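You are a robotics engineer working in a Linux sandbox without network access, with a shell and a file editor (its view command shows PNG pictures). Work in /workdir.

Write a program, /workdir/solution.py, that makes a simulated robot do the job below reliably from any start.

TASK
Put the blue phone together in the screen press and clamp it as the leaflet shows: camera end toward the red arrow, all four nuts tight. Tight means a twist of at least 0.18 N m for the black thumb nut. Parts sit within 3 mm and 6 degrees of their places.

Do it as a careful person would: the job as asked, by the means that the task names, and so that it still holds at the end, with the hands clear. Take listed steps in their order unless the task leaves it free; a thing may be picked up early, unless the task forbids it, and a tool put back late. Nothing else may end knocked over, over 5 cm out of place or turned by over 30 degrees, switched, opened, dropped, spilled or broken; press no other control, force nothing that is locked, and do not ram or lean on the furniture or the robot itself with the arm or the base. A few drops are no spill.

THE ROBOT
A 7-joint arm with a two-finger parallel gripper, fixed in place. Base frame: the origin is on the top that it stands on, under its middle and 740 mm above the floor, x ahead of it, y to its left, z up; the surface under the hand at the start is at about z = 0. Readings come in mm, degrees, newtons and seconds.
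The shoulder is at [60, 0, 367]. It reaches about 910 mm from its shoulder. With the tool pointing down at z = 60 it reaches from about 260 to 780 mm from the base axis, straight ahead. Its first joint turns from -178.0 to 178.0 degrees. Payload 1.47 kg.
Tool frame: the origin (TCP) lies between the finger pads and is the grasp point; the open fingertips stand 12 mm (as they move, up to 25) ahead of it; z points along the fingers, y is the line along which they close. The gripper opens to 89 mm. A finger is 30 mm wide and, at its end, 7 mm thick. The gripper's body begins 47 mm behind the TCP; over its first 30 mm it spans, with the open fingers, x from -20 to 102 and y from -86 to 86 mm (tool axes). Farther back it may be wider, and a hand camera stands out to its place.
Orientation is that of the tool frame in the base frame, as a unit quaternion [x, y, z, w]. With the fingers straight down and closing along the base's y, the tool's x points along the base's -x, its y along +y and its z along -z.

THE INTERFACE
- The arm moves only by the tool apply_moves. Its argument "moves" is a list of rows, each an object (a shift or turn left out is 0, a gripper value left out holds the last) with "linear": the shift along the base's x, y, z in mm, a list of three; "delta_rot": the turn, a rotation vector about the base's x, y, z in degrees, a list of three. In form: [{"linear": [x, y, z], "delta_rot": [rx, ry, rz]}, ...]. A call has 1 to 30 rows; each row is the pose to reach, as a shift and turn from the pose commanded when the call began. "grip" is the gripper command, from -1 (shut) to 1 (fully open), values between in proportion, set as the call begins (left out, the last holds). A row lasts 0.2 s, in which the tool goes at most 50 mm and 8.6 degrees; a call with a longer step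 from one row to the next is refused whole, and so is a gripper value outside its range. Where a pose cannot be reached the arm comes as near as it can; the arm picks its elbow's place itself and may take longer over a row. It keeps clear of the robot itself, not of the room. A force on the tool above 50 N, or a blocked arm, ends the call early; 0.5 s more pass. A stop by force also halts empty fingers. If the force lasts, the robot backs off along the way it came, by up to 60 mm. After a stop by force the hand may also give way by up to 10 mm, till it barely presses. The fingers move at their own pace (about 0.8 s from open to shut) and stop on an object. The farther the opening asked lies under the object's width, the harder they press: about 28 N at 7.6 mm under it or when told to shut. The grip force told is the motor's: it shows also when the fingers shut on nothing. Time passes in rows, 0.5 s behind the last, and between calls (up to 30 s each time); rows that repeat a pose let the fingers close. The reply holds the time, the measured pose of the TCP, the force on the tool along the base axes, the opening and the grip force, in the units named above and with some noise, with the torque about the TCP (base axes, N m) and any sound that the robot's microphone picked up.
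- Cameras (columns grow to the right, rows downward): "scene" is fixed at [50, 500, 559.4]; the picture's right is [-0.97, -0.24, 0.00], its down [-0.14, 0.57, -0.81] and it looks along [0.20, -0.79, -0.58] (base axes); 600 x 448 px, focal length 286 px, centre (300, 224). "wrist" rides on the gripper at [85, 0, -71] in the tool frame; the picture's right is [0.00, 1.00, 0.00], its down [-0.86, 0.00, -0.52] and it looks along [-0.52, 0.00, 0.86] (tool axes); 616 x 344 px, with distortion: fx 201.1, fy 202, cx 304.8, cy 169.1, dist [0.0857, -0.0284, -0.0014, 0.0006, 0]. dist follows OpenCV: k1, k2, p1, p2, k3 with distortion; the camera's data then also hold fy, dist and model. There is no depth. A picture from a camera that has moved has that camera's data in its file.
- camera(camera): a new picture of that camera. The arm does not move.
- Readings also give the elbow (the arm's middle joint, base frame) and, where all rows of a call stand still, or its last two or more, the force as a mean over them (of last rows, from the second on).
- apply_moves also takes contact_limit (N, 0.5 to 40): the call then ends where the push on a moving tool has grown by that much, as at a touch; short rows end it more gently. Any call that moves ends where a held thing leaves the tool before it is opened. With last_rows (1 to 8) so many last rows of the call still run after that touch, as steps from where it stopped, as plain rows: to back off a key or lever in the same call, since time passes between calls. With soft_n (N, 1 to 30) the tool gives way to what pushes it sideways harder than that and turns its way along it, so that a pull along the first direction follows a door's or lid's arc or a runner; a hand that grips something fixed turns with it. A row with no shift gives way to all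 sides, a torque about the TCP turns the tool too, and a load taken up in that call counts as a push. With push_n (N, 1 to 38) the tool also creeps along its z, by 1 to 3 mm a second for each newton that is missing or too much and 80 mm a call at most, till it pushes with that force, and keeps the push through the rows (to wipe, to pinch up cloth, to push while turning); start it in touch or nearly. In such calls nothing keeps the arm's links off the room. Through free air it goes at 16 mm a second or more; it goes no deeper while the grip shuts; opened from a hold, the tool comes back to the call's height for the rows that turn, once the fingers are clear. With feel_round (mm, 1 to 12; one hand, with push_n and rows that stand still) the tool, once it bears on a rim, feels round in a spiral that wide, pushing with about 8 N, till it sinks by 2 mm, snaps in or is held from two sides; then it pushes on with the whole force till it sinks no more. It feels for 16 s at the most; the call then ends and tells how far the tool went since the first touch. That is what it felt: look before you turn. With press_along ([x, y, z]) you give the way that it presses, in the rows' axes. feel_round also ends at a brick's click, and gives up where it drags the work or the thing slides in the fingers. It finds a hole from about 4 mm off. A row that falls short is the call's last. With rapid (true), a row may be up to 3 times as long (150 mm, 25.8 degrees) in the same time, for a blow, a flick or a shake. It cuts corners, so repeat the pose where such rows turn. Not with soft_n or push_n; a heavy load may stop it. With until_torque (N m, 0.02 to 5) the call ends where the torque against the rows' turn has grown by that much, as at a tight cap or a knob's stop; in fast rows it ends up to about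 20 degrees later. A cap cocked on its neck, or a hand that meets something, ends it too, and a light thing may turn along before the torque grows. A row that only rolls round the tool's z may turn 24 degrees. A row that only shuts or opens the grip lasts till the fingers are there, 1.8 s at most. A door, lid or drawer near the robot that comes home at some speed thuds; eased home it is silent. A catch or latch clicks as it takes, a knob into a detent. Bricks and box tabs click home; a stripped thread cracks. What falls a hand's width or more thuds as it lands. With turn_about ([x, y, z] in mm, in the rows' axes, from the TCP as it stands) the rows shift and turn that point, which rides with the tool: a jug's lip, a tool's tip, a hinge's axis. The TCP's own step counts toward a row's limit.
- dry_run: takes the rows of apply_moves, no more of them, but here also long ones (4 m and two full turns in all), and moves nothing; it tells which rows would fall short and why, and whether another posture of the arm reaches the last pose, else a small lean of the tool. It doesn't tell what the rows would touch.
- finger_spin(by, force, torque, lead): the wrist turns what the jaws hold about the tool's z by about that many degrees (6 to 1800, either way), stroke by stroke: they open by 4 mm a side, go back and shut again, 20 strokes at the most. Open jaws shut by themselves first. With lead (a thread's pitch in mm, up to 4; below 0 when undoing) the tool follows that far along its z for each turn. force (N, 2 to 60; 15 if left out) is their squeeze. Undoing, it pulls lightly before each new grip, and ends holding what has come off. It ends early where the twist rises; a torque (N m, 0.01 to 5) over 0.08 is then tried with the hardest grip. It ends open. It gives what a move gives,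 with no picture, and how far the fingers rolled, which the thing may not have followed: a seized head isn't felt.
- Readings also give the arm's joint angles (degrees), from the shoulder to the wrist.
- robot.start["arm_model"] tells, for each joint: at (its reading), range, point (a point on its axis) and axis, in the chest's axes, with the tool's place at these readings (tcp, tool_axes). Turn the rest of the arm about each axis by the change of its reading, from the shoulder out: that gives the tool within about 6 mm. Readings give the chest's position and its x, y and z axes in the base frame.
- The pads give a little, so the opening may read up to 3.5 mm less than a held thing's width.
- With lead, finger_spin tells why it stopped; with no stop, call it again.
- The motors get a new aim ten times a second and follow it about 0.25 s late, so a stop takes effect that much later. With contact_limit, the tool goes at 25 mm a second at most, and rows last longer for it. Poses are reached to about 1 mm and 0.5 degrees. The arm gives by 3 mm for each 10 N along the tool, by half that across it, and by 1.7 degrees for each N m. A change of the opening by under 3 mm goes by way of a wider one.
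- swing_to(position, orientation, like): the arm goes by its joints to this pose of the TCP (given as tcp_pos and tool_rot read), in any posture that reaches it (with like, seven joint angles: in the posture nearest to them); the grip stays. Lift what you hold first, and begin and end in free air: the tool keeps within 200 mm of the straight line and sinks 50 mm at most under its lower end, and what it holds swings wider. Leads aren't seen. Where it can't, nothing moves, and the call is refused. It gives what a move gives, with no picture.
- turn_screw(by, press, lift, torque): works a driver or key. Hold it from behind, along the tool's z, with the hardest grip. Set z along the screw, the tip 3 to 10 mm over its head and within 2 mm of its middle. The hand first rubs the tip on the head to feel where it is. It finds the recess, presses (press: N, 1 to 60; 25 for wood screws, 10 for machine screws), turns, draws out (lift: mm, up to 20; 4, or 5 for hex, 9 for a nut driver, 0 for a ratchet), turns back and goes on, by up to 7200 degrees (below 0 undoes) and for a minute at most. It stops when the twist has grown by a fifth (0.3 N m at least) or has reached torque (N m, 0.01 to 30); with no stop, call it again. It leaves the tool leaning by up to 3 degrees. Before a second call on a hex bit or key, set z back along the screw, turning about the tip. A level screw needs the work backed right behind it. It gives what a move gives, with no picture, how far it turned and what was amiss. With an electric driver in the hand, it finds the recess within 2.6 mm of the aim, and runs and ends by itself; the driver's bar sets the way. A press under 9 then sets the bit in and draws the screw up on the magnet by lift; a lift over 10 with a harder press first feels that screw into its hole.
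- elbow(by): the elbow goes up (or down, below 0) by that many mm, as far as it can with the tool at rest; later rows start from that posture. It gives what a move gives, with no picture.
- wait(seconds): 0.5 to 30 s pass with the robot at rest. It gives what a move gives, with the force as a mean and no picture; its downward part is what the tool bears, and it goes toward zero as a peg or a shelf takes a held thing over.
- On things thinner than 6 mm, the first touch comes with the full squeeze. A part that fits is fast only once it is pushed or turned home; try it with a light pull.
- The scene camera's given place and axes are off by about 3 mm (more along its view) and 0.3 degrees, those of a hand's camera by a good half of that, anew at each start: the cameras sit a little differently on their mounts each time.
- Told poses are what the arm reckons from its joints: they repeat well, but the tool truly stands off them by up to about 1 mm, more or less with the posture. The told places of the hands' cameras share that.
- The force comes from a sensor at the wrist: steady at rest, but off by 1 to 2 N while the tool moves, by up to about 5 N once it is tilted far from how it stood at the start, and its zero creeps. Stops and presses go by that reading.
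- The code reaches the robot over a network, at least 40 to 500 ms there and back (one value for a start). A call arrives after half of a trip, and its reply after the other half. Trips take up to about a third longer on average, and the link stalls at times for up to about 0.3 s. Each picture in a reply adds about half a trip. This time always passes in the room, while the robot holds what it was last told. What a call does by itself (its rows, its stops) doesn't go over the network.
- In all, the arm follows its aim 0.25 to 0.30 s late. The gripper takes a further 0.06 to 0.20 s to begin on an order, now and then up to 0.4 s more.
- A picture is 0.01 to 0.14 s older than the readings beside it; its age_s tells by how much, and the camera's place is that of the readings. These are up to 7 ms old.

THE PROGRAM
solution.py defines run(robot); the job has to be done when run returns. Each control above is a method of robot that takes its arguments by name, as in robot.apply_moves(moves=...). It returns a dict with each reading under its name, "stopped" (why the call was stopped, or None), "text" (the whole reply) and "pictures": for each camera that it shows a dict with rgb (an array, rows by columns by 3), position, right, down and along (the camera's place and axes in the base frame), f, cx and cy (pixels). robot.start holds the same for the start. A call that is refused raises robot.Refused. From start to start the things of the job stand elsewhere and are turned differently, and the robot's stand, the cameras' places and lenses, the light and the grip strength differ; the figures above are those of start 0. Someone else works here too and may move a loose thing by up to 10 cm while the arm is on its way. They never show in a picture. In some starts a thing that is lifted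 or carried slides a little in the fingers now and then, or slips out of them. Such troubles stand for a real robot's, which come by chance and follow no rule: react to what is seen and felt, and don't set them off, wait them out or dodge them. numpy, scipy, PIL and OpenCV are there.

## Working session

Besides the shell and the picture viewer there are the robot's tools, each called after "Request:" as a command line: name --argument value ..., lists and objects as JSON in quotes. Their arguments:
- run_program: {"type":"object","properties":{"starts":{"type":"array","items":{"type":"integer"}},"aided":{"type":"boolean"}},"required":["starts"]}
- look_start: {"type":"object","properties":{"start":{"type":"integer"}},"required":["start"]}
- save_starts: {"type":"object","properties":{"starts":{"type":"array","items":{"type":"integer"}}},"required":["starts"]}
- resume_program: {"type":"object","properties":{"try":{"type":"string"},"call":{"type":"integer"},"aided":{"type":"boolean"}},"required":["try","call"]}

Start 0 reads:
time_s: 0.0
tcp_pos: [405.6, -254.5, 293.4]
tool_rot: [0.0, 1.0, 0.0, 0.0]
wrist_force: [0.0, 0.0, 0.0]
moment: [0.0, 0.0, 0.0]
opening: 88.8
finger_force: 0.1
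joint angles: [-41.9, -5.5, 5.4, 128.8, 0.6, 56.7, 143.1]
elbow: [81.1, -12.1, 664.1]
chest position: [-0.1, -0.1, 367.0]
chest axes: [[1.0, 0.0, 0.0], [0.0, 1.0, 0.0], [0.0, 0.0, 1.0]]
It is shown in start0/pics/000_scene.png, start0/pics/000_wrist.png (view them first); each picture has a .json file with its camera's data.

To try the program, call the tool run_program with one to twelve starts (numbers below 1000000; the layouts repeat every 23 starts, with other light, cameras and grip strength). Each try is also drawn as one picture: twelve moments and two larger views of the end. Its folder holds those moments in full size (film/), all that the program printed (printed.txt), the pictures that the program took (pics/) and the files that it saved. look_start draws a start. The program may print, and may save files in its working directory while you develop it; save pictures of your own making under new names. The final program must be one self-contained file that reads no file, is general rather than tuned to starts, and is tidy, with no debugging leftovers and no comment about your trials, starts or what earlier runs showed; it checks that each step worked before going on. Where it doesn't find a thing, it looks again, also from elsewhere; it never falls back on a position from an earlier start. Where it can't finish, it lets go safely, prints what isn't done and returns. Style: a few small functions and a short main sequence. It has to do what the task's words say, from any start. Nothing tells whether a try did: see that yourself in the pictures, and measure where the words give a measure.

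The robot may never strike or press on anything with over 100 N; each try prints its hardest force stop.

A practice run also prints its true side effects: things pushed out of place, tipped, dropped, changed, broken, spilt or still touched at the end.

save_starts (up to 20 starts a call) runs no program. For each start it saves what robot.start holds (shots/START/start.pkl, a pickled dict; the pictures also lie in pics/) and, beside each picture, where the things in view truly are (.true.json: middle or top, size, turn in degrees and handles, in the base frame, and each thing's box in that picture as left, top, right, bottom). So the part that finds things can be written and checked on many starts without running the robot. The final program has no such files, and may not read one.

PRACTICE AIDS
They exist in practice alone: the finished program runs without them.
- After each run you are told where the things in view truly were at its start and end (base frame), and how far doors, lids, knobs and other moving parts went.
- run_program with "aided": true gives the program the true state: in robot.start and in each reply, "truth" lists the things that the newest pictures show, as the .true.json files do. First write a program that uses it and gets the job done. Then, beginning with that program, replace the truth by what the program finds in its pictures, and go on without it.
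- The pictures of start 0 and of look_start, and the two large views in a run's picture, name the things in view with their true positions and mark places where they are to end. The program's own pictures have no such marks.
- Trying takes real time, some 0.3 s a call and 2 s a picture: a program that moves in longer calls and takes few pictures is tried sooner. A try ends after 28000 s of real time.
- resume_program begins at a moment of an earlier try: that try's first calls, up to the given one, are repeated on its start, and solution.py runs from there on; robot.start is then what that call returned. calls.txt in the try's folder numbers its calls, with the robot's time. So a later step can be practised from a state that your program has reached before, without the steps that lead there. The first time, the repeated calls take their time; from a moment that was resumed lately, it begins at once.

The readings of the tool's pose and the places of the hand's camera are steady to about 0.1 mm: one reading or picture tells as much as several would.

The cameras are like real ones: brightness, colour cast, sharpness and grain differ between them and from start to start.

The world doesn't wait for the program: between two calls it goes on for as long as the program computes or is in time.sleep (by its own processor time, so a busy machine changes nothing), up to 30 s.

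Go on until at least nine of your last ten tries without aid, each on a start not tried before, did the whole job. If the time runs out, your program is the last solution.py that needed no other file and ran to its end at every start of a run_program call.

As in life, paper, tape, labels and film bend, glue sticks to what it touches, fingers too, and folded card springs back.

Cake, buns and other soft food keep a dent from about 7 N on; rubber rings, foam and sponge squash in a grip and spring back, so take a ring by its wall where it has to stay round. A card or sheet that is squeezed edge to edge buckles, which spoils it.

```bash
cd /workdir; ls -laR . | head -50; cat start0/pics/*.json; nproc; python3 -V
```

```text
.:
total 16
drwxr-xr-x  4 agent agent 4096 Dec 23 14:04 .
drwxr-xr-x 22 root  root  4096 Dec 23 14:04 ..
drwxr-xr-x  2 agent agent 4096 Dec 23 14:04 pics
drwxr-xr-x  3 agent agent 4096 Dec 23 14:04 start0

./pics:
total 8
drwxr-xr-x 2 agent agent 4096 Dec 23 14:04 .
drwxr-xr-x 4 agent agent 4096 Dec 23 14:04 ..

./start0:
total 12
drwxr-xr-x 3 agent agent 4096 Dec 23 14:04 .
drwxr-xr-x 4 agent agent 4096 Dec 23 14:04 ..
drwxr-xr-x 2 agent agent 4096 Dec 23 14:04 pics

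./start0/pics:
total 780
drwxr-xr-x 2 agent agent   4096 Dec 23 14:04 .
drwxr-xr-x 3 agent agent   4096 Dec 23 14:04 ..
-rw-r--r-- 1 agent agent    192 Jan  1  1970 000_scene.json
-rw-r--r-- 1 agent agent 448632 Jan  1  1970 000_scene.png
-rw-r--r-- 1 agent agent    273 Jan  1  1970 000_wrist.json
-rw-r--r-- 1 agent agent 331772 Jan  1  1970 000_wrist.png
{"position": [50.0, 500.0, 559.4], "right": [-0.9699, -0.2437, 0.0], "down": [-0.1422, 0.566, -0.8121], "along": [0.1979, -0.7876, -0.5836], "f": 285.9, "cx": 300.0, "cy": 224.0, "age_s": 0.1}{"position": [320.3, -254.2, 364.2], "right": [-0.0002, 1.0, -0.0006], "down": [0.8558, 0.0004, 0.5173], "along": [0.5173, -0.0004, -0.8558], "f": 201.1, "cx": 304.8, "cy": 169.1, "fy": 202.0, "dist": [0.0857, -0.0284, -0.0014, 0.0006, 0], "model": "radial", "age_s": 0.03}2
Python 3.13.15
```

View /workdir/start0/pics/000_scene.png

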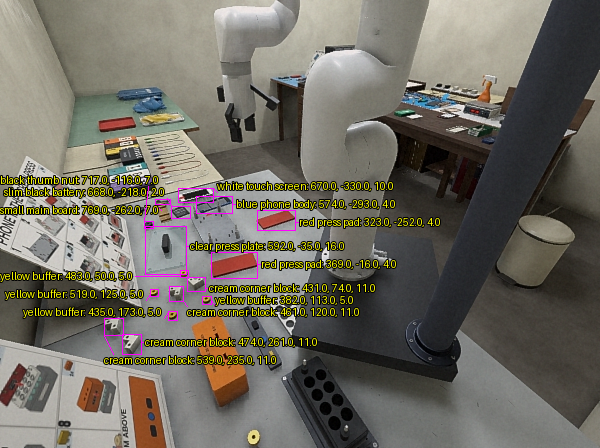

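View /workdir/start0/pics/000_wrist.png

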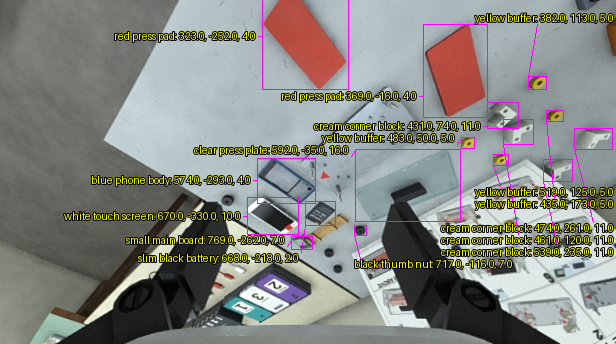

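Request:
save_starts --starts '[0,1,2,3,4,5,6,7,8,9,10,11,12,13,14,15,16,17,18,19]'

```text
shots/0: start.pkl, pics/000_scene.true.json, pics/000_wrist.true.json
shots/1: start.pkl, pics/000_scene.true.json, pics/000_wrist.true.json
shots/2: start.pkl, pics/000_scene.true.json, pics/000_wrist.true.json
shots/3: start.pkl, pics/000_scene.true.json, pics/000_wrist.true.json
shots/4: start.pkl, pics/000_scene.true.json, pics/000_wrist.true.json
shots/5: start.pkl, pics/000_scene.true.json, pics/000_wrist.true.json
shots/6: start.pkl, pics/000_scene.true.json, pics/000_wrist.true.json
shots/7: start.pkl, pics/000_scene.true.json, pics/000_wrist.true.json
shots/8: start.pkl, pics/000_scene.true.json, pics/000_wrist.true.json
shots/9: start.pkl, pics/000_scene.true.json, pics/000_wrist.true.json
shots/10: start.pkl, pics/000_scene.true.json, pics/000_wrist.true.json
shots/11: start.pkl, pics/000_scene.true.json, pics/000_wrist.true.json
shots/12: start.pkl, pics/000_scene.true.json, pics/000_wrist.true.json
shots/13: start.pkl, pics/000_scene.true.json, pics/000_wrist.true.json
shots/14: start.pkl, pics/000_scene.true.json, pics/000_wrist.true.json
shots/15: start.pkl, pics/000_scene.true.json, pics/000_wrist.true.json
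shots/16: start.pkl, pics/000_scene.true.json, pics/000_wrist.true.json
shots/17: start.pkl, pics/000_scene.true.json, pics/000_wrist.true.json
shots/18: start.pkl, pics/000_scene.true.json, pics/000_wrist.true.json
shots/19: start.pkl, pics/000_scene.true.json, pics/000_wrist.true.json
```

Request:
look_start --start 1

```text
time_s: 0.0
tcp_pos: [292.9, -237.5, 349.6]
tool_rot: [-0.001, 1.0, 0.0, 0.0]
wrist_force: [0.0, 0.0, 0.0]
moment: [0.0, 0.0, 0.0]
opening: 88.9
finger_force: 0.0
joint angles: [-51.6, -27.9, 5.1, 139.4, 2.6, 68.5, 132.0]
elbow: [7.1, 73.9, 650.0]
chest position: [0.1, -0.1, 366.9]
chest axes: [[1.0, 0.0004, 0.0], [-0.0004, 1.0, 0.0], [0.0, 0.0, 1.0]]
pictures: runs/002_start1/pics/000_scene.png, runs/002_start1/pics/000_wrist.png
```

```bash
cd /workdir; ls shots/0 shots/0/pics; cat shots/0/pics/000_scene.true.json; echo; cat shots/0/pics/000_wrist.true.json; python3 -c "
import pickle
d=pickle.load(open('shots/0/start.pkl','rb'))
for k,v in d.items():
    if k!='pictures': print(k,v)
for k,v in d['pictures'].items(): print(k,{a:b for a,b in v.items() if a!='rgb'})
"; pip list 2>/dev/null; free -g; which gcc g++ cc
```

```text
shots/0:
pics
start.pkl

shots/0/pics:
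000_scene.json
000_scene.png
000_scene.true.json
000_wrist.json
000_wrist.png
000_wrist.true.json
{"time_s": 0.0, "things": [{"name": "cream corner block", "centre": [431.0, 74.0, 11.0], "size": [28.0, 28.0, 22.0], "yaw": 61.0, "tilt": 0, "foot_top_z": [0.0, 22.0], "box": [187, 277, 205, 291]}, {"name": "cream corner block", "centre": [474.0, 261.0, 11.0], "size": [28.0, 28.0, 22.0], "yaw": -175.0, "tilt": 0, "foot_top_z": [0.0, 22.0], "box": [122, 334, 141, 354]}, {"name": "cream corner block", "centre": [461.0, 120.0, 11.0], "size": [28.0, 28.0, 22.0], "yaw": -156.0, "tilt": 0, "foot_top_z": [0.0, 22.0], "box": [169, 286, 183, 301]}, {"name": "cream corner block", "centre": [539.0, 235.0, 11.0], "size": [28.0, 28.0, 22.0], "yaw": -149.0, "tilt": 0, "foot_top_z": [0.0, 22.0], "box": [104, 318, 123, 335]}, {"name": "red press pad", "centre": [323.0, -252.0, 4.0], "size": [120.0, 57.0, 8.0], "yaw": 44.0, "tilt": 0, "foot_top_z": [0.0, 8.0], "box": [257, 210, 295, 230]}, {"name": "red press pad", "centre": [369.0, -16.0, 4.0], "size": [120.0, 57.0, 8.0], "yaw": -145.0, "tilt": 0, "foot_top_z": [0.0, 8.0], "box": [211, 252, 257, 278]}, {"name": "blue phone body", "centre": [574.0, -293.0, 4.0], "size": [120.0, 57.0, 8.0], "yaw": 50.0, "tilt": 0, "foot_top_z": [0.0, 8.0], "box": [196, 196, 232, 213]}, {"name": "small main board", "centre": [769.0, -262.0, 7.0], "size": [36.0, 51.0, 5.0], "yaw": -54.0, "tilt": 16, "foot_top_z": [0.0, 15.0], "box": [155, 199, 170, 204]}, {"name": "slim black battery", "centre": [668.0, -218.0, 2.0], "size": [62.0, 46.0, 5.0], "yaw": -36.0, "tilt": 0, "foot_top_z": [0.0, 5.0], "box": [171, 206, 190, 218]}, {"name": "white touch screen", "centre": [670.0, -330.0, 10.0], "size": [120.0, 57.0, 2.0], "yaw": 45.0, "tilt": 0, "foot_top_z": [9.0, 12.0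], "box": [178, 188, 213, 202]}, {"name": "clear press plate", "centre": [592.0, -35.0, 16.0], "size": [194.0, 104.0, 32.0], "yaw": -58.0, "tilt": 0, "foot_top_z": [0.0, 32.0], "box": [145, 226, 186, 274]}, {"name": "yellow buffer", "centre": [483.0, 50.0, 5.0], "size": [18.0, 18.0, 9.0], "yaw": -89.0, "tilt": 0, "foot_top_z": [0.0, 9.0], "box": [180, 270, 188, 277]}, {"name": "yellow buffer", "centre": [519.0, 125.0, 5.0], "size": [18.0, 18.0, 9.0], "yaw": -112.0, "tilt": 0, "foot_top_z": [0.0, 9.0], "box": [150, 289, 158, 296]}, {"name": "yellow buffer", "centre": [435.0, 173.0, 5.0], "size": [18.0, 18.0, 9.0], "yaw": -120.0, "tilt": 0, "foot_top_z": [0.0, 9.0], "box": [168, 311, 177, 320]}, {"name": "yellow buffer", "centre": [382.0, 113.0, 5.0], "size": [18.0, 18.0, 9.0], "yaw": -13.0, "tilt": 0, "foot_top_z": [0.0, 9.0], "box": [202, 296, 211, 304]}, {"name": "black thumb nut", "centre": [717.0, -116.0, 7.0], "size": [26.0, 26.0, 14.0], "yaw": -140.0, "tilt": 0, "foot_top_z": [0.0, 14.0], "box": [144, 221, 153, 228]}]}
{"time_s": 0.0, "things": [{"name": "cream corner block", "centre": [431.0, 74.0, 11.0], "size": [28.0, 28.0, 22.0], "yaw": 61.0, "tilt": 0, "foot_top_z": [0.0, 22.0], "box": [487, 102, 518, 128]}, {"name": "cream corner block", "centre": [474.0, 261.0, 11.0], "size": [28.0, 28.0, 22.0], "yaw": -175.0, "tilt": 0, "foot_top_z": [0.0, 22.0], "box": [574, 128, 612, 149]}, {"name": "cream corner block", "centre": [461.0, 120.0, 11.0], "size": [28.0, 28.0, 22.0], "yaw": -156.0, "tilt": 0, "foot_top_z": [0.0, 22.0], "box": [503, 119, 533, 144]}, {"name": "cream corner block", "centre": [539.0, 235.0, 11.0], "size": [28.0, 28.0, 22.0], "yaw": -149.0, "tilt": 0, "foot_top_z": [0.0, 22.0], "box": [543, 159, 572, 181]}, {"name": "red press pad", "centre": [323.0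, -252.0, 4.0], "size": [120.0, 57.0, 8.0], "yaw": 44.0, "tilt": 0, "foot_top_z": [0.0, 8.0], "box": [262, -14, 348, 89]}, {"name": "red press pad", "centre": [369.0, -16.0, 4.0], "size": [120.0, 57.0, 8.0], "yaw": -145.0, "tilt": 0, "foot_top_z": [0.0, 8.0], "box": [423, 24, 487, 117]}, {"name": "blue phone body", "centre": [574.0, -293.0, 4.0], "size": [120.0, 57.0, 8.0], "yaw": 50.0, "tilt": 0, "foot_top_z": [0.0, 8.0], "box": [257, 158, 315, 203]}, {"name": "small main board", "centre": [769.0, -262.0, 7.0], "size": [36.0, 51.0, 5.0], "yaw": -54.0, "tilt": 16, "foot_top_z": [0.0, 15.0], "box": [291, 236, 312, 249]}, {"name": "slim black battery", "centre": [668.0, -218.0, 2.0], "size": [62.0, 46.0, 5.0], "yaw": -36.0, "tilt": 0, "foot_top_z": [0.0, 5.0], "box": [305, 201, 335, 225]}, {"name": "white touch screen", "centre": [670.0, -330.0, 10.0], "size": [120.0, 57.0, 2.0], "yaw": 45.0, "tilt": 0, "foot_top_z": [9.0, 12.0], "box": [247, 197, 298, 234]}, {"name": "clear press plate", "centre": [592.0, -35.0, 16.0], "size": [194.0, 104.0, 32.0], "yaw": -58.0, "tilt": 0, "foot_top_z": [0.0, 32.0], "box": [355, 149, 460, 221]}, {"name": "yellow buffer", "centre": [483.0, 50.0, 5.0], "size": [18.0, 18.0, 9.0], "yaw": -89.0, "tilt": 0, "foot_top_z": [0.0, 9.0], "box": [461, 137, 474, 148]}, {"name": "yellow buffer", "centre": [519.0, 125.0, 5.0], "size": [18.0, 18.0, 9.0], "yaw": -112.0, "tilt": 0, "foot_top_z": [0.0, 9.0], "box": [493, 154, 508, 165]}, {"name": "yellow buffer", "centre": [435.0, 173.0, 5.0], "size": [18.0, 18.0, 9.0], "yaw": -120.0, "tilt": 0, "foot_top_z": [0.0, 9.0], "box": [546, 110, 563, 121]}, {"name": "yellow buffer", "centre": [382.0, 113.0, 5.0], "size": [18.0, 18.0, 9.0], "yaw": -13.0, "tilt": 0, "foot_top_z": [0.0, 9.0], "box": [528, 76, 546, 89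]}, {"name": "black thumb nut", "centre": [717.0, -116.0, 7.0], "size": [26.0, 26.0, 14.0], "yaw": -140.0, "tilt": 0, "foot_top_z": [0.0, 14.0], "box": [354, 225, 366, 235]}]}stopped None
text time_s: 0.0
tcp_pos: [405.6, -254.5, 293.4]
tool_rot: [0.0, 1.0, 0.0, 0.0]
wrist_force: [0.0, 0.0, 0.0]
moment: [0.0, 0.0, 0.0]
opening: 88.8
finger_force: 0.1
joint angles: [-41.9, -5.5, 5.4, 128.8, 0.6, 56.7, 143.1]
elbow: [81.1, -12.1, 664.1]
chest position: [-0.1, -0.1, 367.0]
chest axes: [[1.0, 0.0, 0.0], [0.0, 1.0, 0.0], [0.0, 0.0, 1.0]]
time_s 0.0
tcp_pos [405.6, -254.5, 293.4]
tool_rot [0.0, 1.0, 0.0, 0.0]
wrist_force [0.0, 0.0, 0.0]
moment [0.0, 0.0, 0.0]
opening 88.8
finger_force 0.1
joint angles [-41.9, -5.5, 5.4, 128.8, 0.6, 56.7, 143.1]
elbow [81.1, -12.1, 664.1]
chest position [-0.1, -0.1, 367.0]
chest axes [[1.0, 0.0, 0.0], [0.0, 1.0, 0.0], [0.0, 0.0, 1.0]]
arm_model {'at': [-41.94, -5.5, 5.43, 128.77, 0.62, 56.7, 143.12], 'range': [[-175.0, 175.0], [-116.0, 118.0], [-175.0, 175.0], [-3.0, 181.0], [-175.0, 175.0], [-95.0, 178.0], [-175.0, 175.0]], 'point': [[60.0, 0.0, 0.0], [60.0, 0.0, 0.0], [39.1, 18.8, 291.7], [81.1, -12.3, 296.7], [344.7, -209.0, 173.5], [344.7, -209.0, 173.5], [405.5, -254.6, 76.5]], 'axis': [[0.0, 0.0, 1.0], [0.6683, 0.7439, 0.0], [-0.0713, 0.0641, 0.9954], [0.5953, 0.8034, -0.0091], [0.6686, -0.5016, -0.5489], [0.6001, 0.7999, 0.0], [0.0, -0.0001, -1.0]], 'slides': [False, False, False, False, False, False, False], 'tcp': [405.5, -254.6, -73.3], 'tool_axes': [[-1.0, 0.0, 0.0], [0.0, 1.0, -0.0001], [0.0, -0.0001, -1.0]]}
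scene {'position': array([ 50. , 500. , 559.4]), 'right': array([-0.9699, -0.2437,  0.    ]), 'down': array([-0.1422,  0.566 , -0.8121]), 'along': array([ 0.1979, -0.7876, -0.5836]), 'f': 285.9, 'cx': 300.0, 'cy': 224.0, 'age_s': 0.1}
wrist {'position': array([ 320.3, -254.2,  364.2]), 'right': array([-2.e-04,  1.e+00, -6.e-04]), 'down': array([8.558e-01, 4.000e-04, 5.173e-01]), 'along': array([ 5.173e-01, -4.000e-04, -8.558e-01]), 'f': 201.1, 'cx': 304.8, 'cy': 169.1, 'fy': 202.0, 'dist': array([ 0.0857, -0.0284, -0.0014,  0.0006,  0.    ]), 'model': 'radial', 'age_s': 0.03}
               total        used        free      shared  buff/cache   available
Mem:               3           0           3           0           0           3
Swap:              0           0           0which: no gcc in (/usr/local/sbin:/usr/local/bin:/usr/sbin:/usr/bin:/sbin:/bin)
which: no g++ in (/usr/local/sbin:/usr/local/bin:/usr/sbin:/usr/bin:/sbin:/bin)
which: no cc in (/usr/local/sbin:/usr/local/bin:/usr/sbin:/usr/bin:/sbin:/bin)
```

View /workdir/runs/002_start1/pics/000_scene.png

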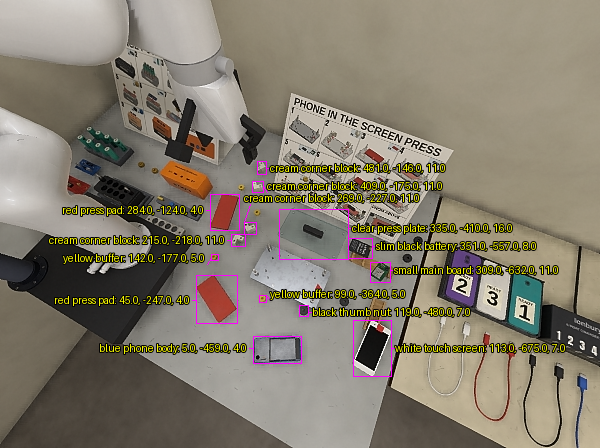

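View /workdir/runs/002_start1/pics/000_wrist.png

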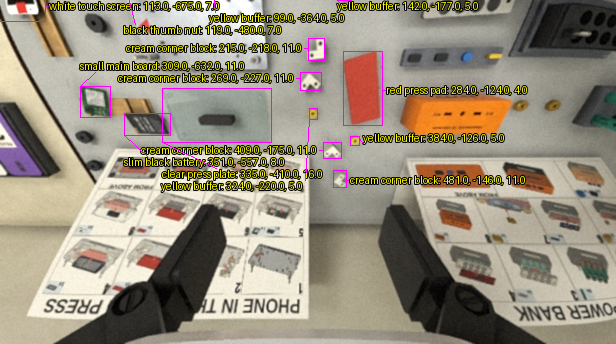

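```bash
cd /workdir; mkdir -p tmp; cat > mont.py <<'E'
import sys,cv2,numpy as np
def mont(ims,cols,out,scale=1):
    h=max(i.shape[0] for i in ims); w=max(i.shape[1] for i in ims)
    rows=(len(ims)+cols-1)//cols
    M=np.zeros((rows*h,cols*w,3),np.uint8)
    for k,i in enumerate(ims):
        M[k//cols*h:k//cols*h+i.shape[0],k%cols*w:k%cols*w+i.shape[1]]=i
    if scale!=1: M=cv2.resize(M,None,fx=scale,fy=scale,interpolation=cv2.INTER_CUBIC if scale>1 else cv2.INTER_AREA)
    cv2.imwrite(out,M)
if __name__=='__main__':
    out,cols,scale=sys.argv[1],int(sys.argv[2]),float(sys.argv[3])
    mont([cv2.imread(f) for f in sys.argv[4:]],cols,out,scale)
E
python3 mont.py tmp/a.png 3 1 shots/{2,3,4,5,6,7,8,9,10}/pics/000_scene.png
python3 - <<'E'
import json,pickle,numpy as np
import scipy,cv2; print(np.__version__,scipy.__version__,cv2.__version__)
for s in range(20):
    d=pickle.load(open(f'shots/{s}/start.pkl','rb'))
    T={}
    for c in('scene','wrist'):
        for t in json.load(open(f'shots/{s}/pics/000_{c}.true.json'))['things']:
            T[(t['name'],tuple(t.get('centre',t.get('top',[]))))]=t
    p=d['pictures']['scene'];w=d['pictures']['wrist']
    print(s,d['tcp_pos'],d['tool_rot'],p['position'],p['f'],w['f'],w['dist'],len(T))
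    print('    ',' '.join(f"{k[0].split()[-1]}:{np.hypot(*k[1][:2]):.0f}/{np.degrees(np.arctan2(k[1][1],k[1][0])):.0f}"+(f"t{t['tilt']}" if t['tilt'] else '') for k,t in T.items()))
E
```

```text
2.3.5 1.16.1 4.12.0
0 [405.6, -254.5, 293.4] [0.0, 1.0, 0.0, 0.0] [ 50.  500.  559.4] 285.9 201.1 [ 0.0857 -0.0284 -0.0014  0.0006  0.    ] 16
     block:437/10 block:541/29 block:476/15 block:588/24 pad:410/-38 pad:369/-2 body:644/-27 board:812/-19t16 battery:703/-18 screen:747/-26 plate:593/-3 buffer:486/6 buffer:534/14 buffer:468/22 buffer:398/16 nut:726/-9
1 [292.9, -237.5, 349.6] [-0.001, 1.0, 0.0, 0.0] [  50.  -500.   719.3] 249.5 201.1 [ 0.0857 -0.0284 -0.0014  0.0006  0.    ] 16
     block:352/-40 block:306/-45 block:503/-17 block:445/-23 pad:251/-80 pad:310/-24 body:459/-89 board:703/-64t20 battery:658/-58t14 screen:684/-80t6 plate:529/-51 buffer:404/-18 buffer:227/-51 buffer:392/-34 buffer:377/-75 nut:495/-76
2 [45.4, -419.5, 358.4] [-0.001, 1.0, 0.0, 0.0] [  50.  -650.   559.3] 268.3 201.1 [ 0.0857 -0.0284 -0.0014  0.0006  0.    ] 16
     block:370/-16 block:453/-32 block:422/-8 block:499/-15 pad:333/-48 pad:262/-26 body:618/-68 board:746/-62t15 battery:651/-62 screen:683/-73 plate:534/-51 buffer:443/-55 buffer:399/-32 buffer:315/-81 buffer:432/-17 nut:491/-85
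3 [459.3, 272.5, 282.4] [0.0, 1.0, 0.0, 0.0] [220.  500.  719.3] 302.0 201.1 [ 0.0857 -0.0284 -0.0014  0.0006  0.    ] 16
     block:492/71 block:600/51 block:660/37 block:542/46 pad:392/52 pad:478/57 body:340/-33 board:384/-15 battery:392/1t17 screen:253/-24 plate:428/25 buffer:454/81 buffer:480/43 buffer:597/43 buffer:279/65 nut:439/-9
4 [445.8, 294.2, 327.4] [-0.001, 1.0, 0.0, 0.0] [ 400.  -650.   559.4] 298.0 201.1 [ 0.0857 -0.0284 -0.0014  0.0006  0.    ] 16
     block:321/7 block:403/20 block:500/39 block:427/39 pad:327/-31 pad:217/28 body:550/-22 board:703/-13 battery:662/-8t16 screen:657/-24 plate:519/2 buffer:379/26 buffer:355/14 buffer:315/36 buffer:389/10 nut:792/-7
5 [240.6, -268.0, 327.8] [0.0, 1.0, 0.0, 0.0] [ 400.  -500.   559.3] 230.0 201.1 [ 0.0857 -0.0284 -0.0014  0.0006  0.    ] 16
     block:385/24 block:449/-29 block:460/27 block:547/32 pad:353/-15 pad:412/14 body:639/-42 board:810/-16t17 battery:686/-17 screen:671/-36t4 plate:588/-4 buffer:477/6 buffer:239/-16 buffer:525/11 buffer:520/17 nut:758/-10
6 [352.0, -168.7, 312.5] [0.001, 1.0, 0.0, 0.0] [  50.  -500.   559.4] 253.3 201.1 [ 0.0857 -0.0284 -0.0014  0.0006  0.    ] 16
     block:503/27 block:353/11 block:416/21 block:445/9 pad:382/-7 pad:286/-2 body:627/-33 board:728/-12t16 battery:695/-20 screen:748/-27 plate:590/-5 buffer:497/5 buffer:480/16 buffer:263/-26 buffer:463/3 nut:803/-12
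7 [334.8, -263.3, 339.7] [-0.001, 1.0, 0.0, 0.0] [ 220.  -650.   559.3] 238.7 201.1 [ 0.0857 -0.0284 -0.0014  0.0006  0.    ] 16
     block:390/25 block:355/19 block:425/20 block:485/40 pad:309/-31 pad:263/1 body:602/-19 board:735/-14t17 battery:637/-9 screen:653/-23 plate:527/2 buffer:603/5 buffer:516/-22 buffer:333/40 buffer:371/7 nut:668/-3
8 [431.9, -166.6, 360.6] [0.0, 1.0, 0.0, 0.0] [220.  500.  559.4] 245.1 201.1 [ 0.0857 -0.0284 -0.0014  0.0006  0.    ] 16
     block:333/-21 block:453/30 block:510/39 block:463/23 pad:299/5 pad:238/17 body:540/-34 board:620/-8 battery:587/-18 screen:684/-22t15 plate:514/6 buffer:404/29 buffer:429/37 buffer:327/37 buffer:367/17 nut:686/-5
9 [287.9, -331.7, 358.0] [-0.001, 1.0, 0.0, 0.0] [  50.  -650.   559.3] 228.9 201.1 [ 0.0857 -0.0284 -0.0014  0.0006  0.    ] 16
     block:524/-15 block:184/-96 block:418/-11 block:365/-22 pad:263/-67 pad:271/-36 body:562/-77 board:733/-64 battery:633/-65 screen:687/-73 plate:525/-48 buffer:195/-60 buffer:252/-22 buffer:416/-39 buffer:414/-21 nut:680/-56
10 [325.8, -304.3, 272.5] [0.0, 1.0, -0.001, 0.001] [ 50.  500.  719.4] 269.9 201.1 [ 0.0857 -0.0284 -0.0014  0.0006  0.    ] 16
     block:439/-28 block:244/-32 block:513/44 block:432/33 pad:309/3 pad:244/28 body:556/-25 board:709/-9t2 battery:612/-14 screen:662/-22 plate:497/3 buffer:554/11 buffer:423/19 buffer:390/15 buffer:417/39 nut:642/-3
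11 [213.2, -302.1, 286.9] [-0.002, 1.0, 0.0, -0.001] [ 400.  -650.   719.3] 282.0 201.1 [ 0.0857 -0.0284 -0.0014  0.0006  0.    ] 16
     block:362/-11 block:466/-23 block:537/-10 block:228/-66 pad:328/-35 pad:253/-17 body:491/-80 board:737/-55 battery:580/-63 screen:652/-68 plate:532/-42 buffer:408/-69 buffer:315/3 buffer:403/-18 buffer:405/-27 nut:669/-47
12 [354.8, -273.7, 293.1] [0.0, 1.0, 0.0, -0.001] [220.  500.  718.8] 233.9 201.1 [ 0.0857 -0.0284 -0.0014  0.0006  0.    ] 16
     block:463/12 block:507/29 block:433/33 block:516/14 pad:359/4 pad:225/9 body:607/-28 board:724/-17t15 battery:675/-12 screen:699/-25 plate:562/-2 buffer:408/-26 buffer:386/23 buffer:452/27 buffer:370/-21 nut:790/-20
13 [267.7, -258.0, 276.9] [0.0, 1.0, 0.0, 0.0] [ 400.  -650.   558.9] 242.3 201.1 [ 0.0857 -0.0284 -0.0014  0.0006  0.    ] 16
     block:345/1 block:314/12 block:446/16 block:431/6 pad:375/-38 pad:207/-1 body:558/-34 board:761/-19t16 battery:649/-15 screen:691/-34t7 plate:530/-6 buffer:467/24 buffer:500/-31 buffer:334/-12 buffer:324/25 nut:669/-9
14 [461.3, -33.6, 279.3] [0.0, 1.0, 0.0, 0.0] [ 220.  -650.   559.3] 276.7 201.1 [ 0.0857 -0.0284 -0.0014  0.0006  0.    ] 16
     block:426/29 block:283/-25 block:444/19 block:503/34 pad:326/7 pad:242/25 body:541/-26 board:703/-13 battery:628/-9 screen:663/-21 plate:509/2 buffer:369/36 buffer:337/27 buffer:404/14 buffer:576/39 nut:569/-13
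15 [341.0, 249.0, 268.0] [0.0, 1.0, 0.0, 0.0] [ 50.  500.  559.3] 308.5 201.1 [ 0.0857 -0.0284 -0.0014  0.0006  0.    ] 16
     block:407/58 block:476/59 block:442/52 block:436/66 pad:399/14 pad:311/45 body:555/14 board:796/29t16 battery:718/31 screen:736/17 plate:569/38 buffer:334/66 buffer:504/51 buffer:550/52 buffer:448/74 nut:749/24
16 [486.7, -219.8, 294.8] [0.0, 1.0, 0.0, 0.0] [ 50.  500.  559.3] 289.4 201.1 [ 0.0857 -0.0284 -0.0014  0.0006  0.    ] 16
     block:415/-27 block:395/15 block:319/18 block:512/27 pad:370/-3 pad:248/1 body:690/-23 board:780/-16t22 battery:714/-12 screen:747/-26 plate:537/0 buffer:449/11 buffer:615/-23 buffer:377/21 buffer:514/16 nut:545/-29
17 [305.3, -199.9, 347.9] [0.002, 1.0, -0.001, 0.001] [ 220.  -650.   719.3] 240.6 201.1 [ 0.0857 -0.0284 -0.0014  0.0006  0.    ] 16
     block:400/-79 block:444/-19 block:195/-31 block:441/-35 pad:301/-55 pad:231/-45 body:555/-86 board:714/-63 battery:628/-64 screen:656/-79t6 plate:526/-52 buffer:405/-44 buffer:364/-35 buffer:314/-15 buffer:644/-51 nut:790/-61
18 [458.1, 66.5, 305.3] [0.0, 1.0, 0.0, 0.0] [ 220.  -650.   559.3] 252.3 201.1 [ 0.0857 -0.0284 -0.0014  0.0006  0.    ] 16
     block:312/12 block:437/39 block:498/19 block:432/7 pad:346/-1 pad:187/11 body:560/-33 board:760/-16t23 battery:665/-14t18 screen:711/-24 plate:564/-2 buffer:331/-40 buffer:457/-27 buffer:504/29 buffer:410/18 nut:797/-12
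19 [480.3, 233.6, 262.0] [0.0, 1.0, 0.0, 0.0] [ 220.  -500.   719.3] 274.6 201.1 [ 0.0857 -0.0284 -0.0014  0.0006  0.    ] 16
     block:497/36 block:363/35 block:355/26 block:176/-30 pad:285/5 pad:218/17 body:453/-37 board:669/-16t19 battery:595/-14 screen:640/-29 plate:465/-1 buffer:237/-20 buffer:517/7 nut:633/-6 nut:681/-10 nut:547/-24
```

View /workdir/tmp/a.png

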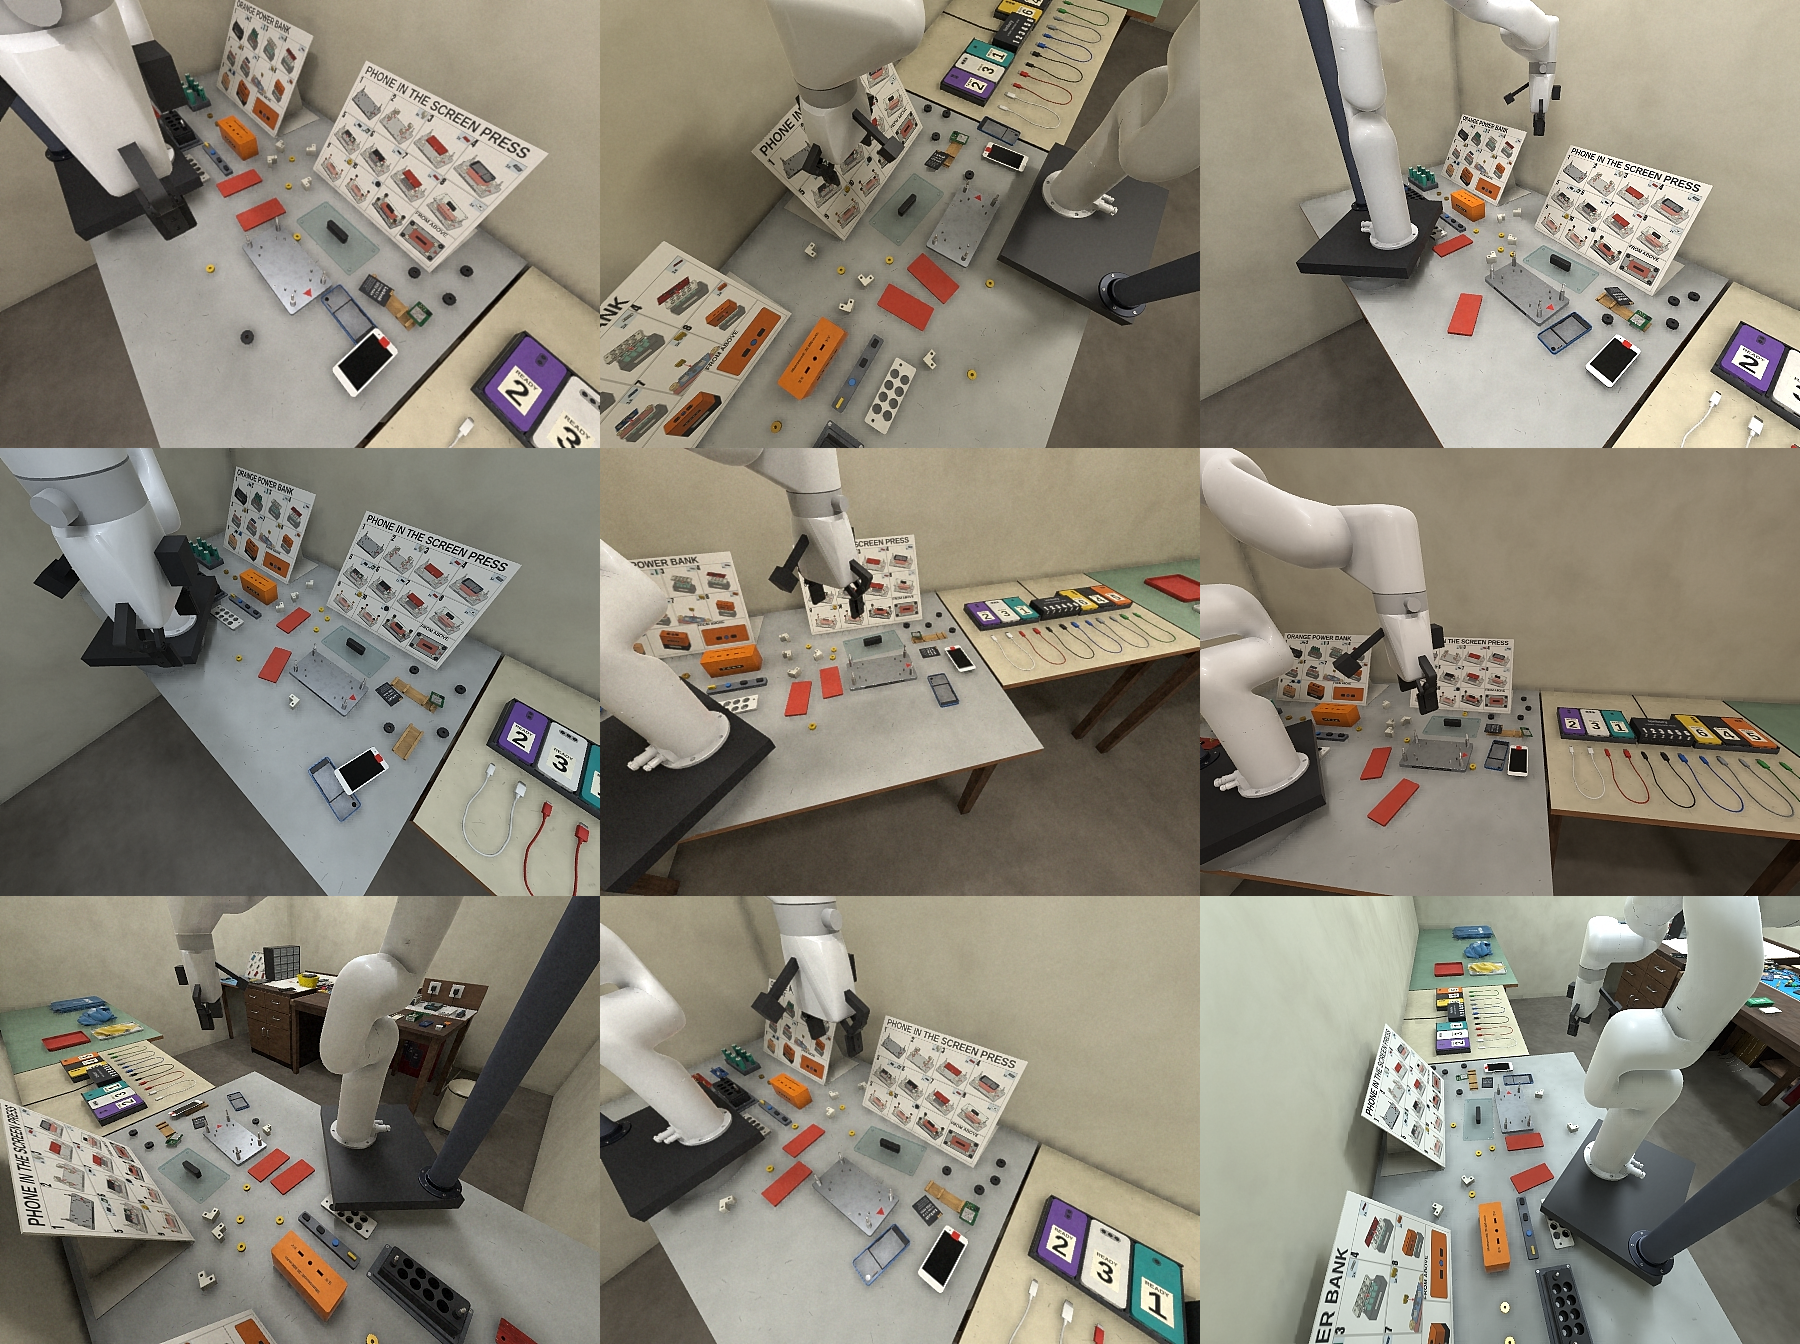

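```bash
cd /workdir; python3 mont.py tmp/a.png 3 1 shots/{11,12,13,14,15,16,17,18,19}/pics/000_scene.png;  python3 mont.py tmp/b.png 3 1 shots/{0,2,3,4,5,6,7,8,9,10,11,12}/pics/000_wrist.png
```

```text
(no output)
```

View /workdir/tmp/a.png

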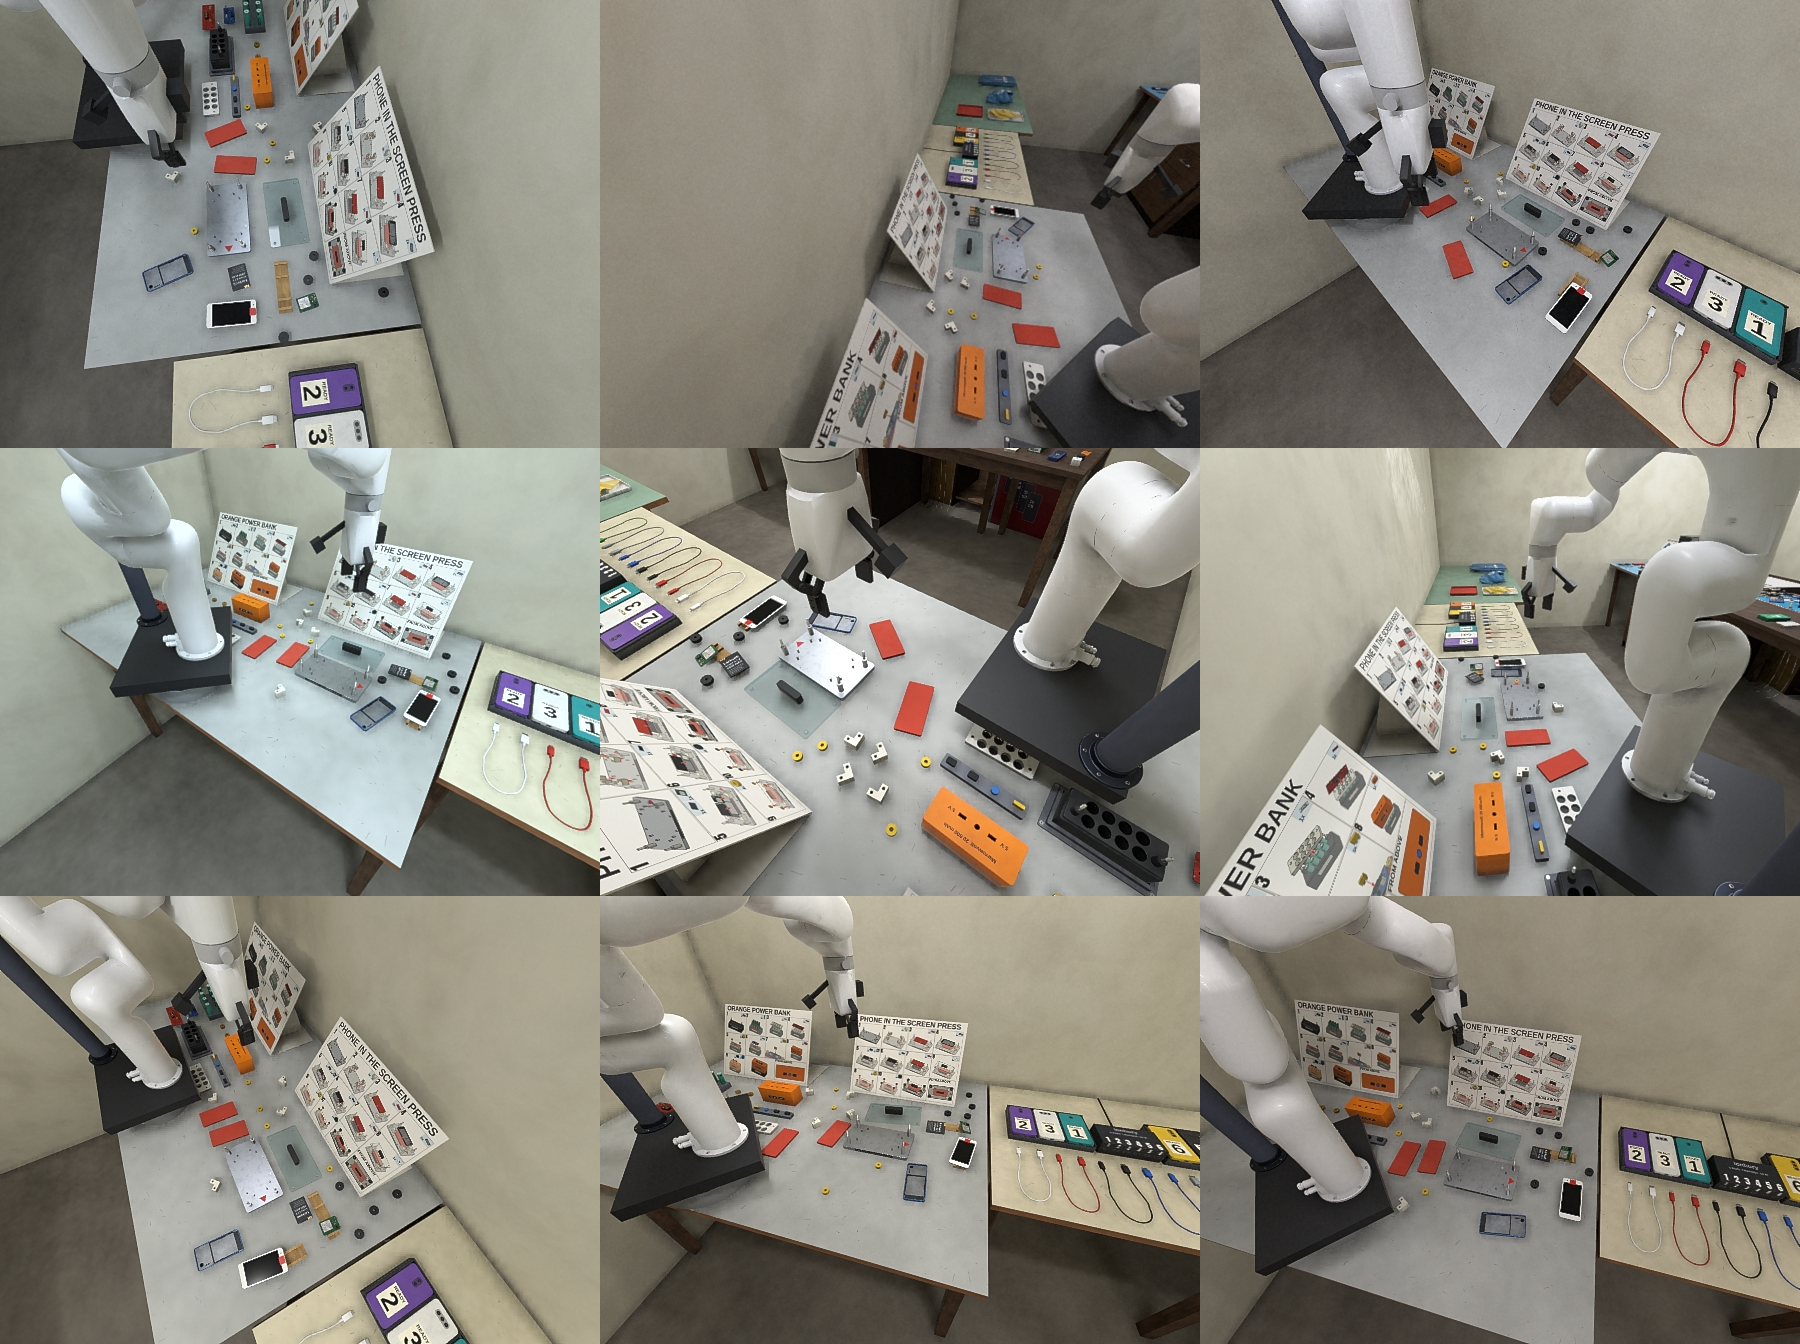

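View /workdir/tmp/b.png

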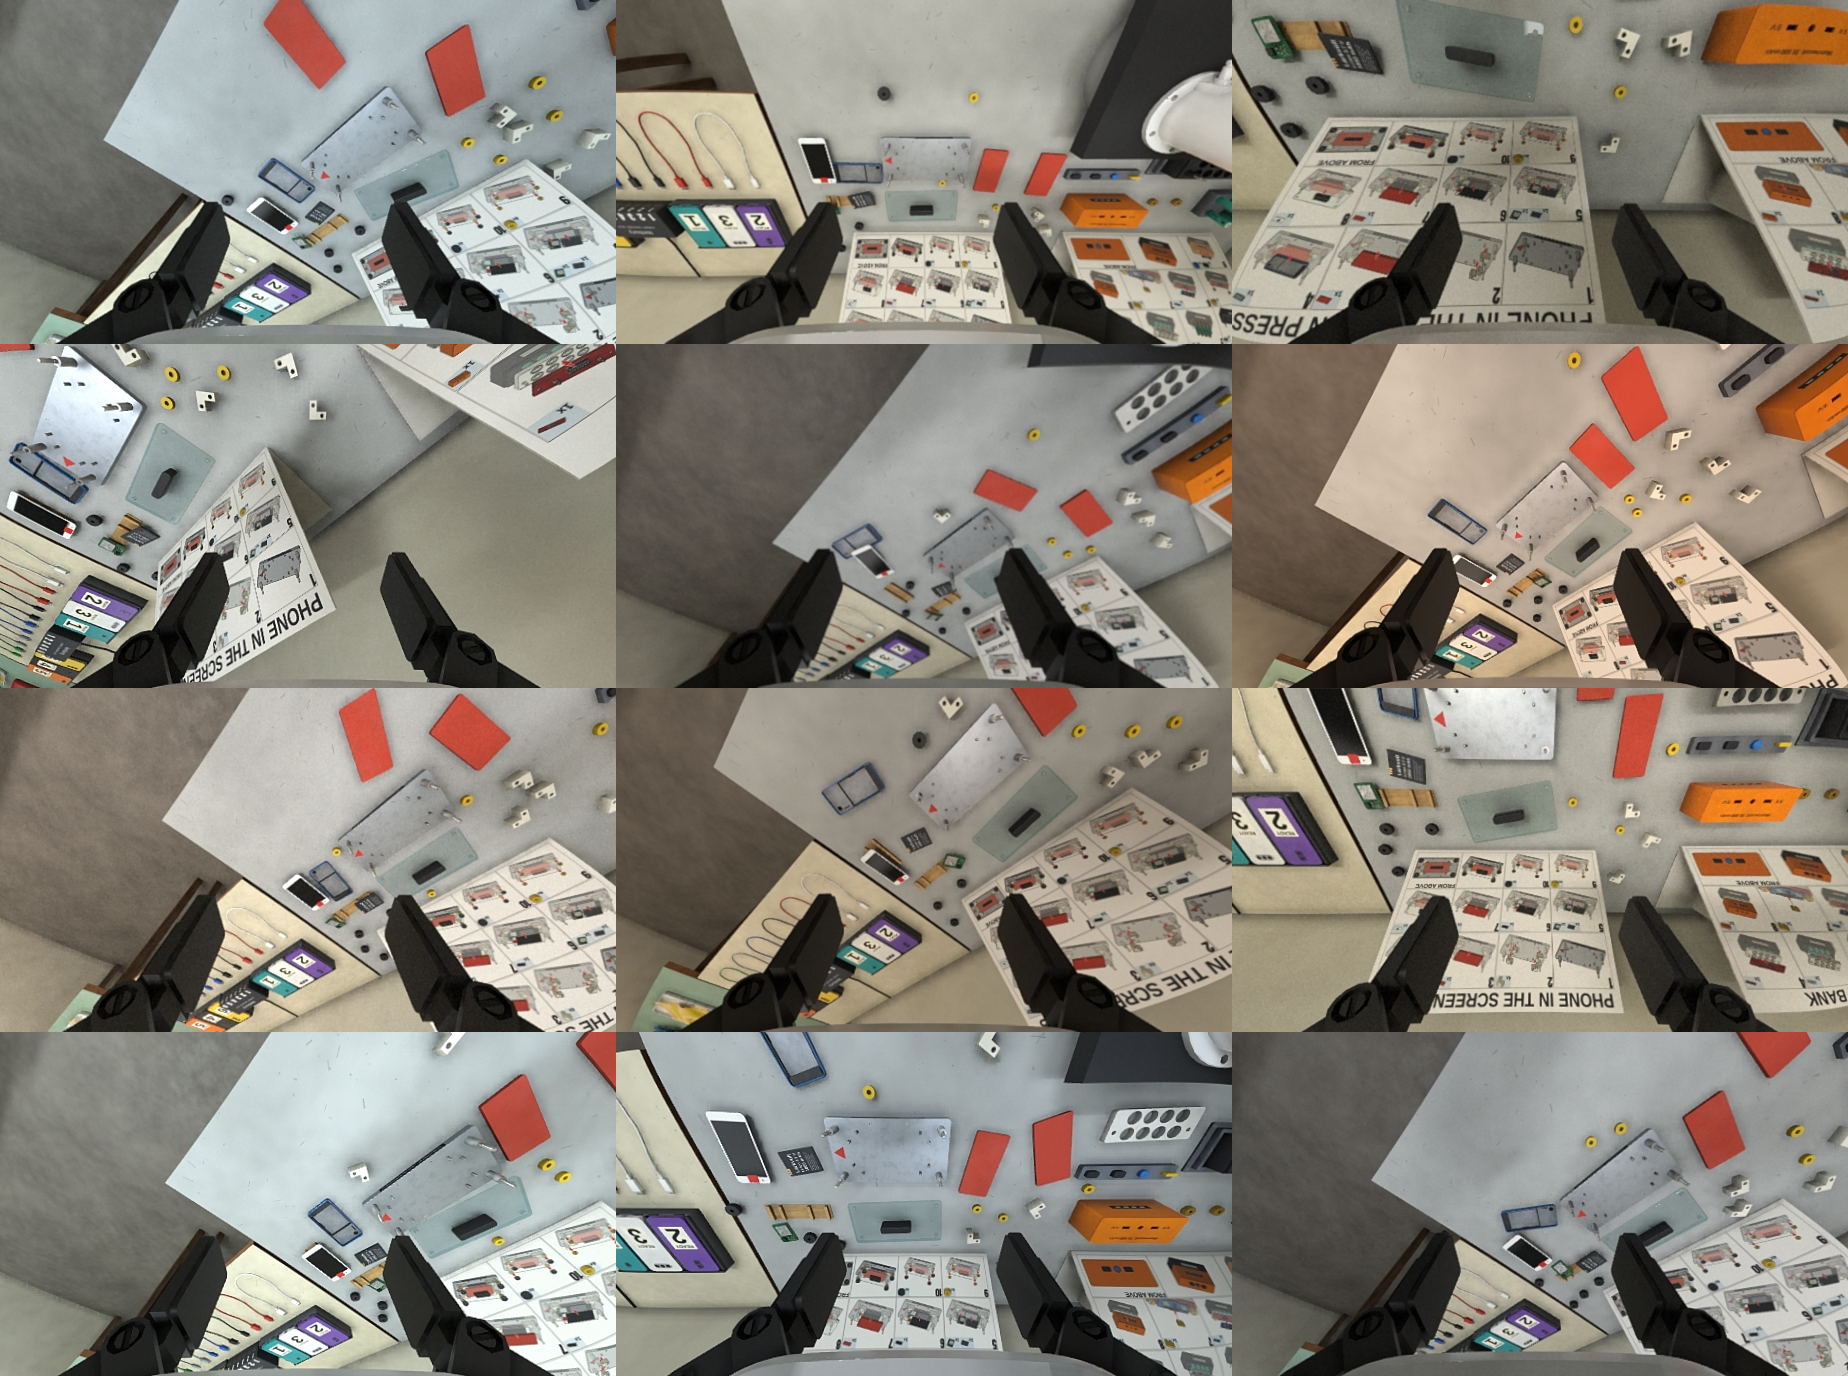

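Request:
save_starts --starts '[20,21,22,23,24,25,26,27,46,47]'

```text
shots/20: start.pkl, pics/000_scene.true.json, pics/000_wrist.true.json
shots/21: start.pkl, pics/000_scene.true.json, pics/000_wrist.true.json
shots/22: start.pkl, pics/000_scene.true.json, pics/000_wrist.true.json
shots/23: start.pkl, pics/000_scene.true.json, pics/000_wrist.true.json
shots/24: start.pkl, pics/000_scene.true.json, pics/000_wrist.true.json
shots/25: start.pkl, pics/000_scene.true.json, pics/000_wrist.true.json
shots/26: start.pkl, pics/000_scene.true.json, pics/000_wrist.true.json
shots/27: start.pkl, pics/000_scene.true.json, pics/000_wrist.true.json
shots/46: start.pkl, pics/000_scene.true.json, pics/000_wrist.true.json
shots/47: start.pkl, pics/000_scene.true.json, pics/000_wrist.true.json
```

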